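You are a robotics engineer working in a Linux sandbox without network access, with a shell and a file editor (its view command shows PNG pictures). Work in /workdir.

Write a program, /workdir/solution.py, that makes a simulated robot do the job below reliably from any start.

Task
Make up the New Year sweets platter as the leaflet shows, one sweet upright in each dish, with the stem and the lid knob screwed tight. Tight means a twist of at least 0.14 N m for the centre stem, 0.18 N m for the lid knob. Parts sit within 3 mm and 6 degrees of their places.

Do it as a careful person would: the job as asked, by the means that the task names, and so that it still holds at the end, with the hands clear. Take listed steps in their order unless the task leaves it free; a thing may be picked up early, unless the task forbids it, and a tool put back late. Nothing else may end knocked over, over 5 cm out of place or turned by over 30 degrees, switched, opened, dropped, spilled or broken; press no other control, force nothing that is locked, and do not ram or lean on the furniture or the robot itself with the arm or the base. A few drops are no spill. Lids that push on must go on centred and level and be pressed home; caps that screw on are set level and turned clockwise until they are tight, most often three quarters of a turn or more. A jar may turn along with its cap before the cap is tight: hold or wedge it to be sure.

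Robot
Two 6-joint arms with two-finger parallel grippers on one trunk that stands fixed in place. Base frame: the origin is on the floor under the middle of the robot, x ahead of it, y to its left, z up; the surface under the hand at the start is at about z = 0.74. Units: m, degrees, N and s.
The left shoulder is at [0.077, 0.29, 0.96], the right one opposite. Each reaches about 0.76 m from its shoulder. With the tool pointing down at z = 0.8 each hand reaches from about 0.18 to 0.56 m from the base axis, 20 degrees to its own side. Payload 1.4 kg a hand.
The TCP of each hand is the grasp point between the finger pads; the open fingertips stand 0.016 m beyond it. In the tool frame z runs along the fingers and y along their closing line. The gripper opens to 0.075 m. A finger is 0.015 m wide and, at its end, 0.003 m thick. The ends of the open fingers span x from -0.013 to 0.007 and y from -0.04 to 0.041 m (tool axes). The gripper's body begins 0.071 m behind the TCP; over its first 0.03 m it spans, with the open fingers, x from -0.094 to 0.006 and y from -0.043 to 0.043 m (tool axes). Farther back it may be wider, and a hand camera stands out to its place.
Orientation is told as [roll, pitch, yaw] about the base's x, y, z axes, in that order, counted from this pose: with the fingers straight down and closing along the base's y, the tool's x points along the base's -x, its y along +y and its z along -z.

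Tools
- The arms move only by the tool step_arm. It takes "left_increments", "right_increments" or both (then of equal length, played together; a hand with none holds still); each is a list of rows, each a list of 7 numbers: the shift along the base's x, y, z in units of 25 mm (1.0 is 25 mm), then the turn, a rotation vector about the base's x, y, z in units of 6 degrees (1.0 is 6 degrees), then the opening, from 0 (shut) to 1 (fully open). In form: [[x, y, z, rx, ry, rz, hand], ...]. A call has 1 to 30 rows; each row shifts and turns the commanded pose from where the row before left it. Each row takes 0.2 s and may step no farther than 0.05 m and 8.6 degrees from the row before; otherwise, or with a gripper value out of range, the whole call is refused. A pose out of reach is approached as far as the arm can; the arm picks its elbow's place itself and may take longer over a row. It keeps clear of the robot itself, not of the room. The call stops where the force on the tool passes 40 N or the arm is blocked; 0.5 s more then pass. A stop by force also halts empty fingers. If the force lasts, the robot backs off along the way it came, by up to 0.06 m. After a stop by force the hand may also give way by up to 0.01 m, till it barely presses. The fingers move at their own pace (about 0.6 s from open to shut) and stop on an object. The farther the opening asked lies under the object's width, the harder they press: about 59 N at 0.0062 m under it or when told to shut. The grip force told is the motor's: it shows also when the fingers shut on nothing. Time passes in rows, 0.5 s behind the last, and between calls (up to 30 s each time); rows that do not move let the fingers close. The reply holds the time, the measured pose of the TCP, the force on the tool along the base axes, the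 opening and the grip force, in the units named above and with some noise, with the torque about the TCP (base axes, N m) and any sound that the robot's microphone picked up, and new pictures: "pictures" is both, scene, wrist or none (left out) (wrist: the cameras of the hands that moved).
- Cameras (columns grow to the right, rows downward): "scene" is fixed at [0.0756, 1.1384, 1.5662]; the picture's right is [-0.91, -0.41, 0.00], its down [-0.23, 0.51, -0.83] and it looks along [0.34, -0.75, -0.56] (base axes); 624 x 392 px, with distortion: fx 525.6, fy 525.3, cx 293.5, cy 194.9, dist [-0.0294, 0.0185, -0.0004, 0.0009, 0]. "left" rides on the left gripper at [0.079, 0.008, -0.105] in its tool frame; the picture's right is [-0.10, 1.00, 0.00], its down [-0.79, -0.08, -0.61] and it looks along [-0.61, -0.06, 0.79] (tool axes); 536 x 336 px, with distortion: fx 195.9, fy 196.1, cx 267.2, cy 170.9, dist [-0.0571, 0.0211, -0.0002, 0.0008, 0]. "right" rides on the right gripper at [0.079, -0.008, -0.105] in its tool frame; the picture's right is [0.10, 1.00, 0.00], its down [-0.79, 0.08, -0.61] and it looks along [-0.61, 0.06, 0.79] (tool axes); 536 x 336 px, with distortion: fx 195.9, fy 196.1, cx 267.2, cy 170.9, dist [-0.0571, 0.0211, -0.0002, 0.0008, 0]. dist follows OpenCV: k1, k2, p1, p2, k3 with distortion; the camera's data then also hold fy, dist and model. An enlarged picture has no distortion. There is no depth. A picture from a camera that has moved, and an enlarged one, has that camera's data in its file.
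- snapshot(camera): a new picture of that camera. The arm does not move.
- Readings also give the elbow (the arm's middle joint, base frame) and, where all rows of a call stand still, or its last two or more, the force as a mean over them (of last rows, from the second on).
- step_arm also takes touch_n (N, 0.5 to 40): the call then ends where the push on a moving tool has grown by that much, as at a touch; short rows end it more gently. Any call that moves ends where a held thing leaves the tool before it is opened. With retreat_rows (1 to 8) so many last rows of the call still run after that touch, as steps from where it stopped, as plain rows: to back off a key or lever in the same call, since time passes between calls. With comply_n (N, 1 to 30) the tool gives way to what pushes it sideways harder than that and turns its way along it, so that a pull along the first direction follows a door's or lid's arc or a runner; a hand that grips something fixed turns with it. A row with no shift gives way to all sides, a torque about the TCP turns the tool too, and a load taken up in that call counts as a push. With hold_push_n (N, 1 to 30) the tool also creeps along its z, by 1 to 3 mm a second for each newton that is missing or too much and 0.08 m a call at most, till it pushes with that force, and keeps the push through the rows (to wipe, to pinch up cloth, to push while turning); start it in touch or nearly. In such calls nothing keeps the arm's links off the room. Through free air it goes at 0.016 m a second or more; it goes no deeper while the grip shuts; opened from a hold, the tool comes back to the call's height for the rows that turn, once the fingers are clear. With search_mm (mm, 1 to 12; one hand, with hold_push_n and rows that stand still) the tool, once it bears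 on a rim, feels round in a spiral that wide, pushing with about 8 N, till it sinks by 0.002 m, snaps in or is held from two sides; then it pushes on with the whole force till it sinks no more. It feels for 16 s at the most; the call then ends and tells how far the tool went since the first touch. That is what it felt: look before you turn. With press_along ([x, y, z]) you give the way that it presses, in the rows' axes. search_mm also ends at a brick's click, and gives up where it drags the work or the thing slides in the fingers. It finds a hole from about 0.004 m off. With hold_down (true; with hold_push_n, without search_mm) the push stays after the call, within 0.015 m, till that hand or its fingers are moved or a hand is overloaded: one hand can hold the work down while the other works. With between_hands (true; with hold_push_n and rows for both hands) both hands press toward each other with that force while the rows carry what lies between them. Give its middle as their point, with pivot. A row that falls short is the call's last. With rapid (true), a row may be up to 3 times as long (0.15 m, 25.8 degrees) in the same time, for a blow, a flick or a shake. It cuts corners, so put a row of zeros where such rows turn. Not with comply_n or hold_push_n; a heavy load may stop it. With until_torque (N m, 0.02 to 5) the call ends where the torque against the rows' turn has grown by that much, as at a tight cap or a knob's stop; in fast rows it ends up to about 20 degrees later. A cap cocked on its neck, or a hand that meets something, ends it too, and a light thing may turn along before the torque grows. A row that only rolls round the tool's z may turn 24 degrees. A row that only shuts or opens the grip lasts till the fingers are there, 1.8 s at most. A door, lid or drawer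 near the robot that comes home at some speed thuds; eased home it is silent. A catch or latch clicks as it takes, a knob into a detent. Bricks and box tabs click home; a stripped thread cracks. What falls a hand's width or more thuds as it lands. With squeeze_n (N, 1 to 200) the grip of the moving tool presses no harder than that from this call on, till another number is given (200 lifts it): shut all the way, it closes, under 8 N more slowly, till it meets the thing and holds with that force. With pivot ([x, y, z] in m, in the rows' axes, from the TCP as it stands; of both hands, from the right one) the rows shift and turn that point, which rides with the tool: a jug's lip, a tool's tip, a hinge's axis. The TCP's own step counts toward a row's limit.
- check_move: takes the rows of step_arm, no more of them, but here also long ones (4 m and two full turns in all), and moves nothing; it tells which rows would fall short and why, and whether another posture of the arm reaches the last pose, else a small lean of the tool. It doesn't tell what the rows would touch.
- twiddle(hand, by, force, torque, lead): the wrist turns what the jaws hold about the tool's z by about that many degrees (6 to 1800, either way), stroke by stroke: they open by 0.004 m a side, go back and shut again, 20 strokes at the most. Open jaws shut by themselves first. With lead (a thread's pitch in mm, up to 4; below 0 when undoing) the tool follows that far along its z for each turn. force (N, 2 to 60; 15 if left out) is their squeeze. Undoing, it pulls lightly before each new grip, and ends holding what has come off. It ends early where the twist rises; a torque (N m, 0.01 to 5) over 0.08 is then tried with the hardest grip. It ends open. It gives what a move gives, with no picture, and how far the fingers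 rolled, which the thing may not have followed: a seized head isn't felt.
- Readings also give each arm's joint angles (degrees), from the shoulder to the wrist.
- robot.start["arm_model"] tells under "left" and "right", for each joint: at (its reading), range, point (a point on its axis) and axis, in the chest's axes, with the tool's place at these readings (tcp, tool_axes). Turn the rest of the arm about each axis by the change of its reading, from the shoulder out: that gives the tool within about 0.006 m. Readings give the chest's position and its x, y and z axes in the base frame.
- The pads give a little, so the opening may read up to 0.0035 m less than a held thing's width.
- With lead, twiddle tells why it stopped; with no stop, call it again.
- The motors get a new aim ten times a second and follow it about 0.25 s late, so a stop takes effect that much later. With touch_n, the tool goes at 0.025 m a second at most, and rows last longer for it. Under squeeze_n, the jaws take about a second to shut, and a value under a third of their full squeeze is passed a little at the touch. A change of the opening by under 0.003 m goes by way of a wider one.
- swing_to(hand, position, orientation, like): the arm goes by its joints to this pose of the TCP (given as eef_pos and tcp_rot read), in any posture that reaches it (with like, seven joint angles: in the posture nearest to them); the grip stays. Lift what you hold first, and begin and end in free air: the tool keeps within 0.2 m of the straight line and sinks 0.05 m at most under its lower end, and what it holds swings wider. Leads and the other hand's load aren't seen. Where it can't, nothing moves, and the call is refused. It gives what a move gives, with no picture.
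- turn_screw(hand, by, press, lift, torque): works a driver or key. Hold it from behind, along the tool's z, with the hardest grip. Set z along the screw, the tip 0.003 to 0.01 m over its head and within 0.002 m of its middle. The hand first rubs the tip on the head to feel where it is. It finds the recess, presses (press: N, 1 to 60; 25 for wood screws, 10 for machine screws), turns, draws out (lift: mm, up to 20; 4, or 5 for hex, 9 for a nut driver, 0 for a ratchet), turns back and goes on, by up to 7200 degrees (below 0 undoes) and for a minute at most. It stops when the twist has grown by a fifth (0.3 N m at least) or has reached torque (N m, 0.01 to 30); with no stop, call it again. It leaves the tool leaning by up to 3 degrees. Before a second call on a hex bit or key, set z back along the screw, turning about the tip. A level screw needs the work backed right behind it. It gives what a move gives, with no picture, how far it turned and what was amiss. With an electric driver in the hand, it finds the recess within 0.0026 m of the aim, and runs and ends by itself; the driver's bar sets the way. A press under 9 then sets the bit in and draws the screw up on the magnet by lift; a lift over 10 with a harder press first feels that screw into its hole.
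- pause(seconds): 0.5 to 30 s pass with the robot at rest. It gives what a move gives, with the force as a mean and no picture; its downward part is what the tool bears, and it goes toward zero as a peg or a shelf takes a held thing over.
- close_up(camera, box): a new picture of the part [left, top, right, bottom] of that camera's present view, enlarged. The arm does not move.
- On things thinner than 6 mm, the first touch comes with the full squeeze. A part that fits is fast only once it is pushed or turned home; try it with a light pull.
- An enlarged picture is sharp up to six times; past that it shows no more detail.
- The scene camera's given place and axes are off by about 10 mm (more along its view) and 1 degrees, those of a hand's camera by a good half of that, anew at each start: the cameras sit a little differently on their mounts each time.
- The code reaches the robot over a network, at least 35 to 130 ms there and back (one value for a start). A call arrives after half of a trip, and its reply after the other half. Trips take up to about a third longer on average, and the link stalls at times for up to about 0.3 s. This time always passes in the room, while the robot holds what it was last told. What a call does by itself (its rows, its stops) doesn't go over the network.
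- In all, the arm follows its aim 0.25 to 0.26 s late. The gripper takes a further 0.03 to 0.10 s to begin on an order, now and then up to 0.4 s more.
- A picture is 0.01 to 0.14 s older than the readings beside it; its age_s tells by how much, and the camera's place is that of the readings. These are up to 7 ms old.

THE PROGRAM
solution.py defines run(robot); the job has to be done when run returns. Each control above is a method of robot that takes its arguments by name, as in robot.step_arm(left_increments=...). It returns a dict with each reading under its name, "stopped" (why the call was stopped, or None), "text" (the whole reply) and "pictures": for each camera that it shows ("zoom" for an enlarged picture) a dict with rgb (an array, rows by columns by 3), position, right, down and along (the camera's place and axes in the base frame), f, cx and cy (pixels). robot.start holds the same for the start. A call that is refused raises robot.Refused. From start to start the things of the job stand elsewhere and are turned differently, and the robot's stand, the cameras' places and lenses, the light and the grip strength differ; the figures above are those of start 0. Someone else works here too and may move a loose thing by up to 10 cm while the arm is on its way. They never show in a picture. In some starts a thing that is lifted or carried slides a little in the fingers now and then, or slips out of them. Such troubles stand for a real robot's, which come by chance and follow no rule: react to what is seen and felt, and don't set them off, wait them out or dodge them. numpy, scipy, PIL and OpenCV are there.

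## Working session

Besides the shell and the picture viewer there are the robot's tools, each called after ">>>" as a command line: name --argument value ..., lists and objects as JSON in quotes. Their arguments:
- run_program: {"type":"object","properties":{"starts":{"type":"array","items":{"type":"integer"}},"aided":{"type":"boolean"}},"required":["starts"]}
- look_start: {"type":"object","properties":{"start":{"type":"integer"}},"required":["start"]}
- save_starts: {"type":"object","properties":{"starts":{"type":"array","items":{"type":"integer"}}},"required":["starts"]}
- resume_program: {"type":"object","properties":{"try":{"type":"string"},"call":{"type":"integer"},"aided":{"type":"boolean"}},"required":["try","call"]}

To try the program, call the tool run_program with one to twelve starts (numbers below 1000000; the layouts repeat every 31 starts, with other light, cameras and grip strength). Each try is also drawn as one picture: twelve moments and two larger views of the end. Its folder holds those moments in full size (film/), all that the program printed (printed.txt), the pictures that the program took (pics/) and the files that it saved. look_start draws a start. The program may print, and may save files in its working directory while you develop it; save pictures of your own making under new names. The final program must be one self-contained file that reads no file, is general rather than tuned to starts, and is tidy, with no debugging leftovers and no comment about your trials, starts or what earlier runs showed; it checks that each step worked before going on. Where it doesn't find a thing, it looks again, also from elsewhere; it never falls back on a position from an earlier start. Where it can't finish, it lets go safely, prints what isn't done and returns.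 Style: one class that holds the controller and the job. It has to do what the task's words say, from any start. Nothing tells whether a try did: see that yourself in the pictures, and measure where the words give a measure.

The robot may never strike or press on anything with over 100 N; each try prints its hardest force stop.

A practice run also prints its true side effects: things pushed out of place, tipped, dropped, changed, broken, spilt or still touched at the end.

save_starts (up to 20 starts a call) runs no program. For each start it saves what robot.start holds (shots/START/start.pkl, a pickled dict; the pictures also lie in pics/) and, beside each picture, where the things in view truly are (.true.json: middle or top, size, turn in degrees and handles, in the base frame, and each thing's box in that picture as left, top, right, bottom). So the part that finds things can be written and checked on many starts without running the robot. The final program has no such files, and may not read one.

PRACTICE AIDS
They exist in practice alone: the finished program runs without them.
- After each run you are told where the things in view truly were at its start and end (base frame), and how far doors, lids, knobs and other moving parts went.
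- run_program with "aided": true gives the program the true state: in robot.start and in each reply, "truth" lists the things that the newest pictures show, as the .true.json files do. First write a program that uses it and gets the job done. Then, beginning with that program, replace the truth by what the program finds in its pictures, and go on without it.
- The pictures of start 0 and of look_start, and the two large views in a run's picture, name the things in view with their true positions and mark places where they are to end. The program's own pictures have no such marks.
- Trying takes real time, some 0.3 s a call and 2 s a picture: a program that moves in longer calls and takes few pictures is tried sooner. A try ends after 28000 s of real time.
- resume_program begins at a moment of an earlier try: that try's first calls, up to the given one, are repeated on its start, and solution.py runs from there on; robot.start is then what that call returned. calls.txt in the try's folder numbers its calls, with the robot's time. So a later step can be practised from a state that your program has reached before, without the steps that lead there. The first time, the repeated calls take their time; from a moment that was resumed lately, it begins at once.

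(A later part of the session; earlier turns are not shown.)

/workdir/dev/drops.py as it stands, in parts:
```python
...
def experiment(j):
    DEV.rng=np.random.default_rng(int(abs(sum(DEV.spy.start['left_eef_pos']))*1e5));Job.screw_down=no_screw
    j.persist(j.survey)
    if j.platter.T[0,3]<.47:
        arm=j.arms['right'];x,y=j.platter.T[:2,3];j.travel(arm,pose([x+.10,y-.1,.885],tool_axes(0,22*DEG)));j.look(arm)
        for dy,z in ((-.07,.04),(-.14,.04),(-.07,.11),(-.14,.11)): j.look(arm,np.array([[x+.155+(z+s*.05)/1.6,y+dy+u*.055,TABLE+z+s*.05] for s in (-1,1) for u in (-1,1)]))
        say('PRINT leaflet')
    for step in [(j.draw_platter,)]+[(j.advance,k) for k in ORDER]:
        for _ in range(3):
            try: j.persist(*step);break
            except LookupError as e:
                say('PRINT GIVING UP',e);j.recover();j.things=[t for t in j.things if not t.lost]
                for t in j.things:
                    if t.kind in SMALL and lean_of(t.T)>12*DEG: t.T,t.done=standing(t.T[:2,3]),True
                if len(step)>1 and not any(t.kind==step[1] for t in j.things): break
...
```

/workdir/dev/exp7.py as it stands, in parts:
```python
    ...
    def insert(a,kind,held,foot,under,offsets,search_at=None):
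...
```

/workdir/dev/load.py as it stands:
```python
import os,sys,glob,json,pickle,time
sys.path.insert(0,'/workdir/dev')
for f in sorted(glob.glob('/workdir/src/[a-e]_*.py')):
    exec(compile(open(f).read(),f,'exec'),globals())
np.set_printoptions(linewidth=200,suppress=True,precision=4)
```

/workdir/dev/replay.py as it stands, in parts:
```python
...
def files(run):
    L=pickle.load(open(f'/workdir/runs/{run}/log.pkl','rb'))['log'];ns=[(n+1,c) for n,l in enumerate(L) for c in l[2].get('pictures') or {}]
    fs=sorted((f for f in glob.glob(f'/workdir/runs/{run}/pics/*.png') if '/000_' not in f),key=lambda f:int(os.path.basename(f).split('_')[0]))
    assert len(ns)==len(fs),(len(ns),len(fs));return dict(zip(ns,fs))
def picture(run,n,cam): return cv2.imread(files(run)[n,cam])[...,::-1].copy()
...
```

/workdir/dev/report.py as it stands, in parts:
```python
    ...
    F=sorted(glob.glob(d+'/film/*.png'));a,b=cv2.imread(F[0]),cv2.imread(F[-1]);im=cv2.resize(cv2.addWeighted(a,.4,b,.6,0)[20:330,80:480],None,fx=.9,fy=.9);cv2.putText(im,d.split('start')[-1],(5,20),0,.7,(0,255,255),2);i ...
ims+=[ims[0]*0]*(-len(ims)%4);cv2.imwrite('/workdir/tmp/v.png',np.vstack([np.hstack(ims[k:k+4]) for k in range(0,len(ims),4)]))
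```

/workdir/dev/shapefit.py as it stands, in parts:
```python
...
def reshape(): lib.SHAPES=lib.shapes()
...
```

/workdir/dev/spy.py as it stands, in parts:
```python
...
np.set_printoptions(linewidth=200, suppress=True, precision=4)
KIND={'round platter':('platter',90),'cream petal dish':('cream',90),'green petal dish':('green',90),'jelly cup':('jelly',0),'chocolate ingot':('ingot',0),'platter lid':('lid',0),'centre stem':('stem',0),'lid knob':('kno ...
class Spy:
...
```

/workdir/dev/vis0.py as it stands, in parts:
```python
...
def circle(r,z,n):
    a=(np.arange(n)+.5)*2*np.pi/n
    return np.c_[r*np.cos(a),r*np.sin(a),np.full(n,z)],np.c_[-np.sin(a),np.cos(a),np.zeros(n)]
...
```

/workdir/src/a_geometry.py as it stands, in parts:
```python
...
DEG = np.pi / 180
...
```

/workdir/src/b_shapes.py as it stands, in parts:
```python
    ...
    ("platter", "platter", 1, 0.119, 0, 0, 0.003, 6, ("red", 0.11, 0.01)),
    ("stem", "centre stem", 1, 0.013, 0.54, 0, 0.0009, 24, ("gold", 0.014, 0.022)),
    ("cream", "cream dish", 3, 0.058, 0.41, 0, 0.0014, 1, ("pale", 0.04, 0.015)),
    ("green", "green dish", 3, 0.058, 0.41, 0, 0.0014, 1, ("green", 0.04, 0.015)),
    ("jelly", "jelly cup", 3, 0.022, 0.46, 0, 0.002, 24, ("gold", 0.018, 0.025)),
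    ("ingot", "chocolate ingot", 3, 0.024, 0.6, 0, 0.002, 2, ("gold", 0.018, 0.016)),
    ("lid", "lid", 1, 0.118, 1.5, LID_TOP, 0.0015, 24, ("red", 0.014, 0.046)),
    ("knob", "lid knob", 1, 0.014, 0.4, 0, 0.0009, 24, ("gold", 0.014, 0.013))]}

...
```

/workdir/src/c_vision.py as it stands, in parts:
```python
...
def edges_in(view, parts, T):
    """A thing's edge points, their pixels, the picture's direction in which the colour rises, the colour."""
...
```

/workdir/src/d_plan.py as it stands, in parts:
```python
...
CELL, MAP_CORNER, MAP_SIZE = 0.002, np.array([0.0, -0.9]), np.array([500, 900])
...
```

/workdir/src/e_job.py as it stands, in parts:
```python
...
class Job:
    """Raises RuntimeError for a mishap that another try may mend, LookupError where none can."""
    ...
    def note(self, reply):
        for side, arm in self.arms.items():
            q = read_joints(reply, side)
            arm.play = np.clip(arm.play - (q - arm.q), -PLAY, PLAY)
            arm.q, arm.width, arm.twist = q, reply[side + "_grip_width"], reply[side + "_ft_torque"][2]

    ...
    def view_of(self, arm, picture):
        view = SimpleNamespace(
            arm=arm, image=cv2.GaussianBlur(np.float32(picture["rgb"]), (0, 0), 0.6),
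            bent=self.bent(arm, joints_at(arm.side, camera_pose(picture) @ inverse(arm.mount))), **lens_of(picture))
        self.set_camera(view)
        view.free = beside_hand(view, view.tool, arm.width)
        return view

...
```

```bash
cd /workdir; pkill -f "for s in" ; pkill -f replay.py; sleep 1; pkill -f replay.py; ps aux | grep -c replay; cat > dev/quick.py <<'EOF'
"""quick(run): job state and views of a run without replaying it: state at the next checkpoint for the arms, at the last one for things."""
import sys;sys.path.insert(0,'/workdir/dev')
from load import *
from replay import picture
import zlib,functools
NAME={'round platter':'platter','cream petal dish':'cream','green petal dish':'green','jelly cup':'jelly','chocolate ingot':'ingot','platter lid':'lid','centre stem':'stem','lid knob':'knob'}
H=dict(platter=.012,cream=.012,green=.012,jelly=.016,ingot=.0155,lid=.0255,stem=.034,knob=.013)
@functools.lru_cache(2)
def logof(run): return pickle.load(open(f'/workdir/runs/{run}/log.pkl','rb'))
def job_at(run,n):
    D=logof(run);k=max(k for k in D['states'] if k<=n);S=pickle.loads(D['states'][k][2]);j=Job.__new__(Job)
    j.room=np.frombuffer(zlib.decompress(S.pop('room_z')),np.float32).reshape(MAP_SIZE).copy();vars(j).update(S)
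    for nm,_,r in D['log'][k:n]:
        if 'left_eef_pos' in r: j.note(r)
    return j
def view_at(run,n):
    j=job_at(run,n);nm,k,r=logof(run)['log'][n-1];cam,p=next(iter(r['pictures'].items()));im=picture(run,n,cam)
    v=j.view_of(j.arms[k['camera']],dict(p,rgb=im));v.rgb=im;v.truth=r.get('truth');v.n=n;return v
def offset(run,n):
    """believed minus true, from the platter"""
    j=job_at(run,n)
    for nm,_,r in logof(run)['log'][n::-1]:
        for t in r.get('truth') or [] if r.get('pictures') else []:
            if t['name']=='round platter': return np.r_[j.platter.T[:2,3]-t['centre'][:2],0]
def draw(w,items,scale=1):
    im=cv2.resize(w.rgb[...,::-1],None,fx=scale,fy=scale,interpolation=cv2.INTER_CUBIC)
    for parts,T,col in items:
        for u,v in edges_in(w,parts,T)[1]: cv2.circle(im,(int((u+.5)*scale),int((v+.5)*scale)),max(1,im.shape[1]//300),col,-1)
    return im
def tile(ims,cols,size):
    out=[]
    for i in ims:
        s=min(size[0]/i.shape[1],size[1]/i.shape[0]);i=cv2.resize(i,None,fx=s,fy=s,interpolation=cv2.INTER_AREA);c=np.zeros((size[1],size[0],3),np.uint8);c[:i.shape[0],:i.shape[1]]=i[:size[1],:size[0]];out.append(c)
    out+=[np.zeros_like(out[0])]*(-len(out)%cols)
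    cv2.imwrite('/workdir/tmp/v.png',np.vstack([np.hstack(out[k:k+cols]) for k in range(0,len(out),cols)]))
EOF
grep -n "PRINT leaflet" runs/023_*/out.txt; python3 - <<'EOF'
import sys;sys.path.insert(0,'/workdir/dev')
from quick import *
n=[int(l.split()[0]) for l in open('/workdir/runs/023_start3/out.txt') if 'PRINT leaflet' in l][0]
ims=[picture('023_start3',k,'right' if k==n-4 else 'zoom')[...,::-1] for k in range(n-4,n+1)];print([i.shape for i in ims]);tile(ims,3,(520,420))
EOF
```

```text
1
runs/023_start16/out.txt:24:  63  118.8  PRINT leaflet
runs/023_start3/out.txt:24:  63  119.3  PRINT leaflet
[(336, 536, 3), (332, 536, 3), (332, 536, 3), (332, 536, 3), (332, 536, 3)]
```

View /workdir/tmp/v.png

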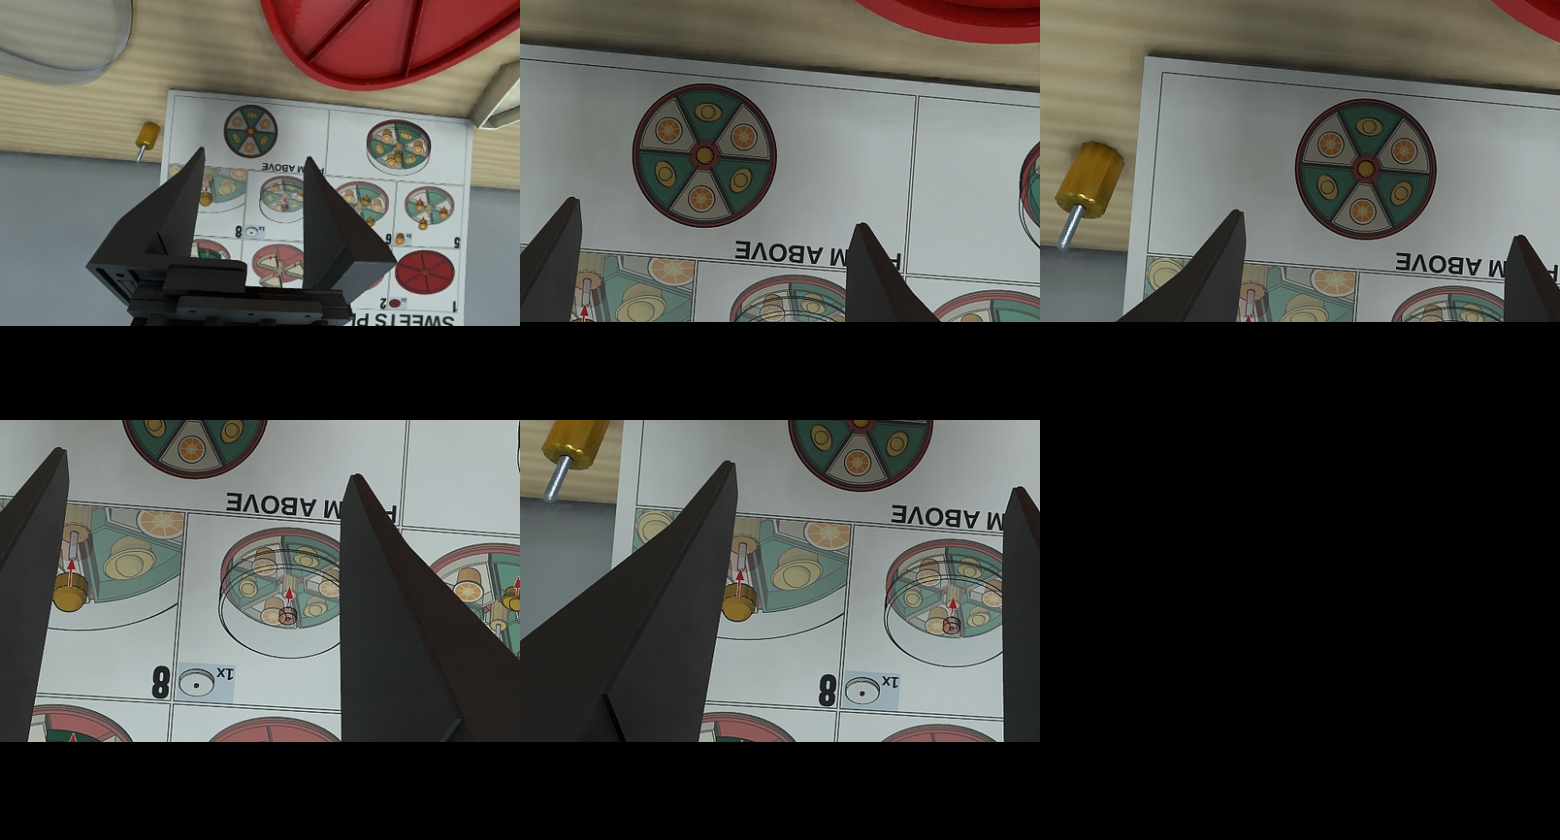

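```bash
cd /workdir; cat > tmp/l1.py <<'EOF'
import sys;sys.path.insert(0,'/workdir/dev')
from quick import *
outs=[]
for run in ('023_start3','023_start16'):
  for n in (60,61):
    im=picture(run,n,'zoom');g=np.float32(im).mean(2);f=np.float32(im)
    m=np.uint8(g<0.62*np.percentile(g,80));m=cv2.morphologyEx(m,cv2.MORPH_CLOSE,np.ones((3,3)))
    cs=[c for c in cv2.findContours(m,cv2.RETR_EXTERNAL,cv2.CHAIN_APPROX_NONE)[0] if 8000<cv2.contourArea(c)<40000 and 4*np.pi*cv2.contourArea(c)/cv2.arcLength(c,True)**2>.75]
    if not cs: print('none');continue
    (cx,cy),(a,b),ang=cv2.fitEllipse(cs[0]);a+=1;b+=1;t=ang*DEG;Rm=np.array([[np.cos(t),-np.sin(t)],[np.sin(t),np.cos(t)]])
    A=Rm@np.diag([a/2,b/2])@Rm.T/(119*3);M=np.c_[A,np.array([cx,cy])-A@[375,375]]
    o=cv2.warpAffine(im,M,(750,750),flags=cv2.INTER_CUBIC|cv2.WARP_INVERSE_MAP);of=np.float32(o)
    w=np.uint8((of[...,0]-of[...,2]>.33*of[...,0])&(of[...,1]>.5*of[...,0])&(of[...,0]>of[...,1]*.98));w=cv2.morphologyEx(w,cv2.MORPH_CLOSE,np.ones((15,15)));w=cv2.morphologyEx(w,cv2.MORPH_OPEN,np.ones((21,21)))
    P=[]
    for c in cv2.findContours(w,cv2.RETR_EXTERNAL,cv2.CHAIN_APPROX_NONE)[0]:
        if cv2.contourArea(c)>3000:
            e=cv2.fitEllipse(c);P.append((*e[0],*e[1]));cv2.ellipse(o,e,(0,0,255),1)
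    P=np.array(P)/3;c=P[:,:2].mean(0);print(run,n,'px dia',round(a),'radii',np.linalg.norm(P[:,:2]-c,axis=1).round(1),'sizes',P[:,2:].round(1).tolist());outs.append(o[...,::-1])
tile(outs[:2],2,(750,750))
EOF
python3 tmp/l1.py
```

```text
none
023_start3 61 px dia 146 radii [79.7 85.1 66.9 13.8 77.3 58.8 64.2 94.8] sizes [[39.2, 39.5], [29.9, 43.9], [29.7, 44.4], [46.6, 47.6], [39.5, 41.3], [37.5, 41.4], [29.2, 44.3], [19.0, 86.7]]
023_start16 60 px dia 148 radii [50.4 64.1 50.9 84.  20.7 63.1 92.2 83.2 72.7 83.1] sizes [[99.8, 164.0], [44.0, 44.6], [31.2, 44.9], [31.3, 46.1], [50.9, 53.7], [43.6, 44.0], [44.3, 44.6], [30.9, 45.7], [58.2, 132.4], [311.4, 430.4]]
023_start16 61 px dia 146 radii [51.7 74.1 70.6 75.   3.7 67.8 72.7 68.9 94.4 90.9] sizes [[125.4, 180.4], [44.0, 44.5], [31.2, 45.1], [31.5, 46.0], [51.3, 53.8], [43.4, 43.9], [44.1, 44.5], [31.0, 45.3], [36.8, 115.6], [53.4, 127.6]]
```

View /workdir/tmp/v.png

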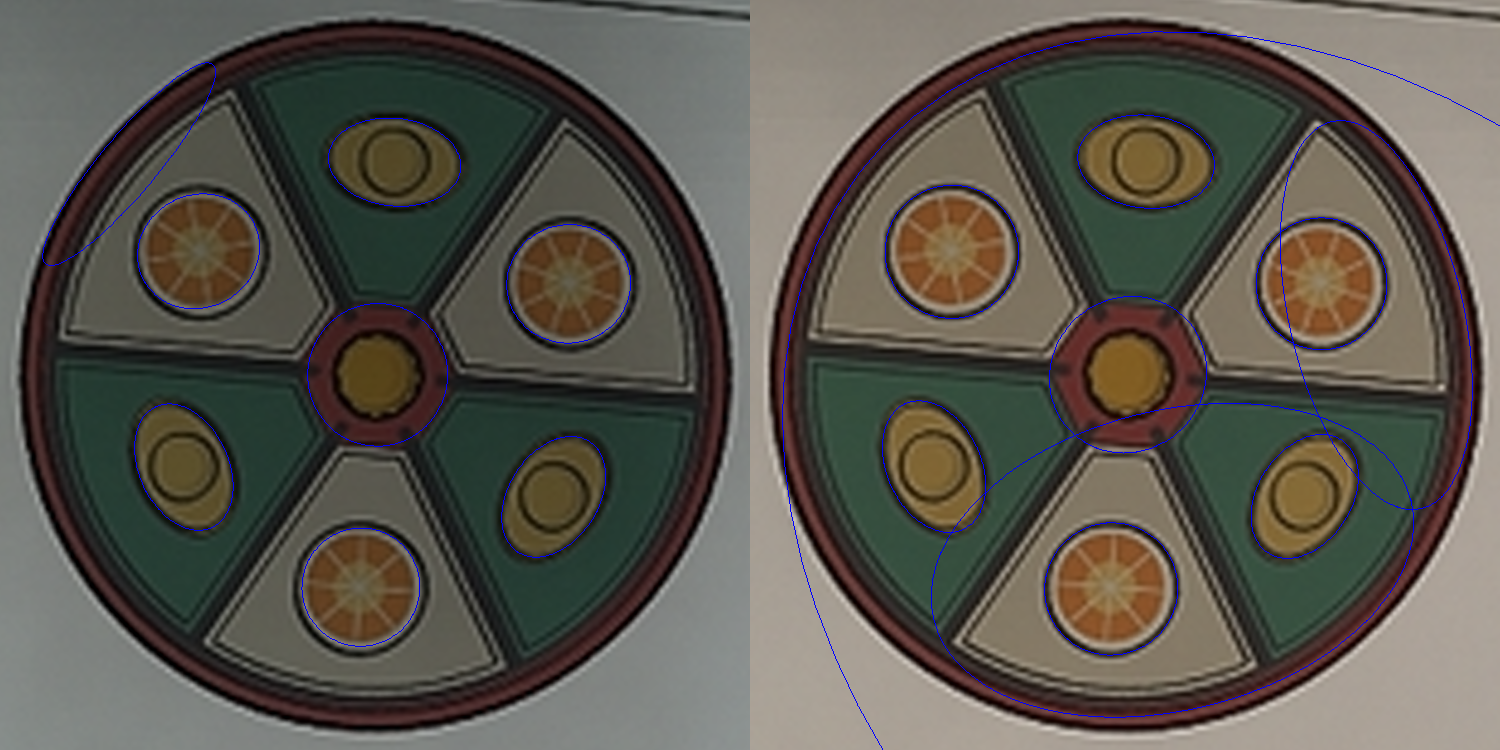

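```bash
cd /workdir && ls && wc -l src/*.py
```

```text
dev
old
pics
runs
shots
solution.py
src
start0
tmp
  269 src/a_geometry.py
  203 src/b_shapes.py
  251 src/c_vision.py
  112 src/d_plan.py
  946 src/e_job.py
 1781 total
```

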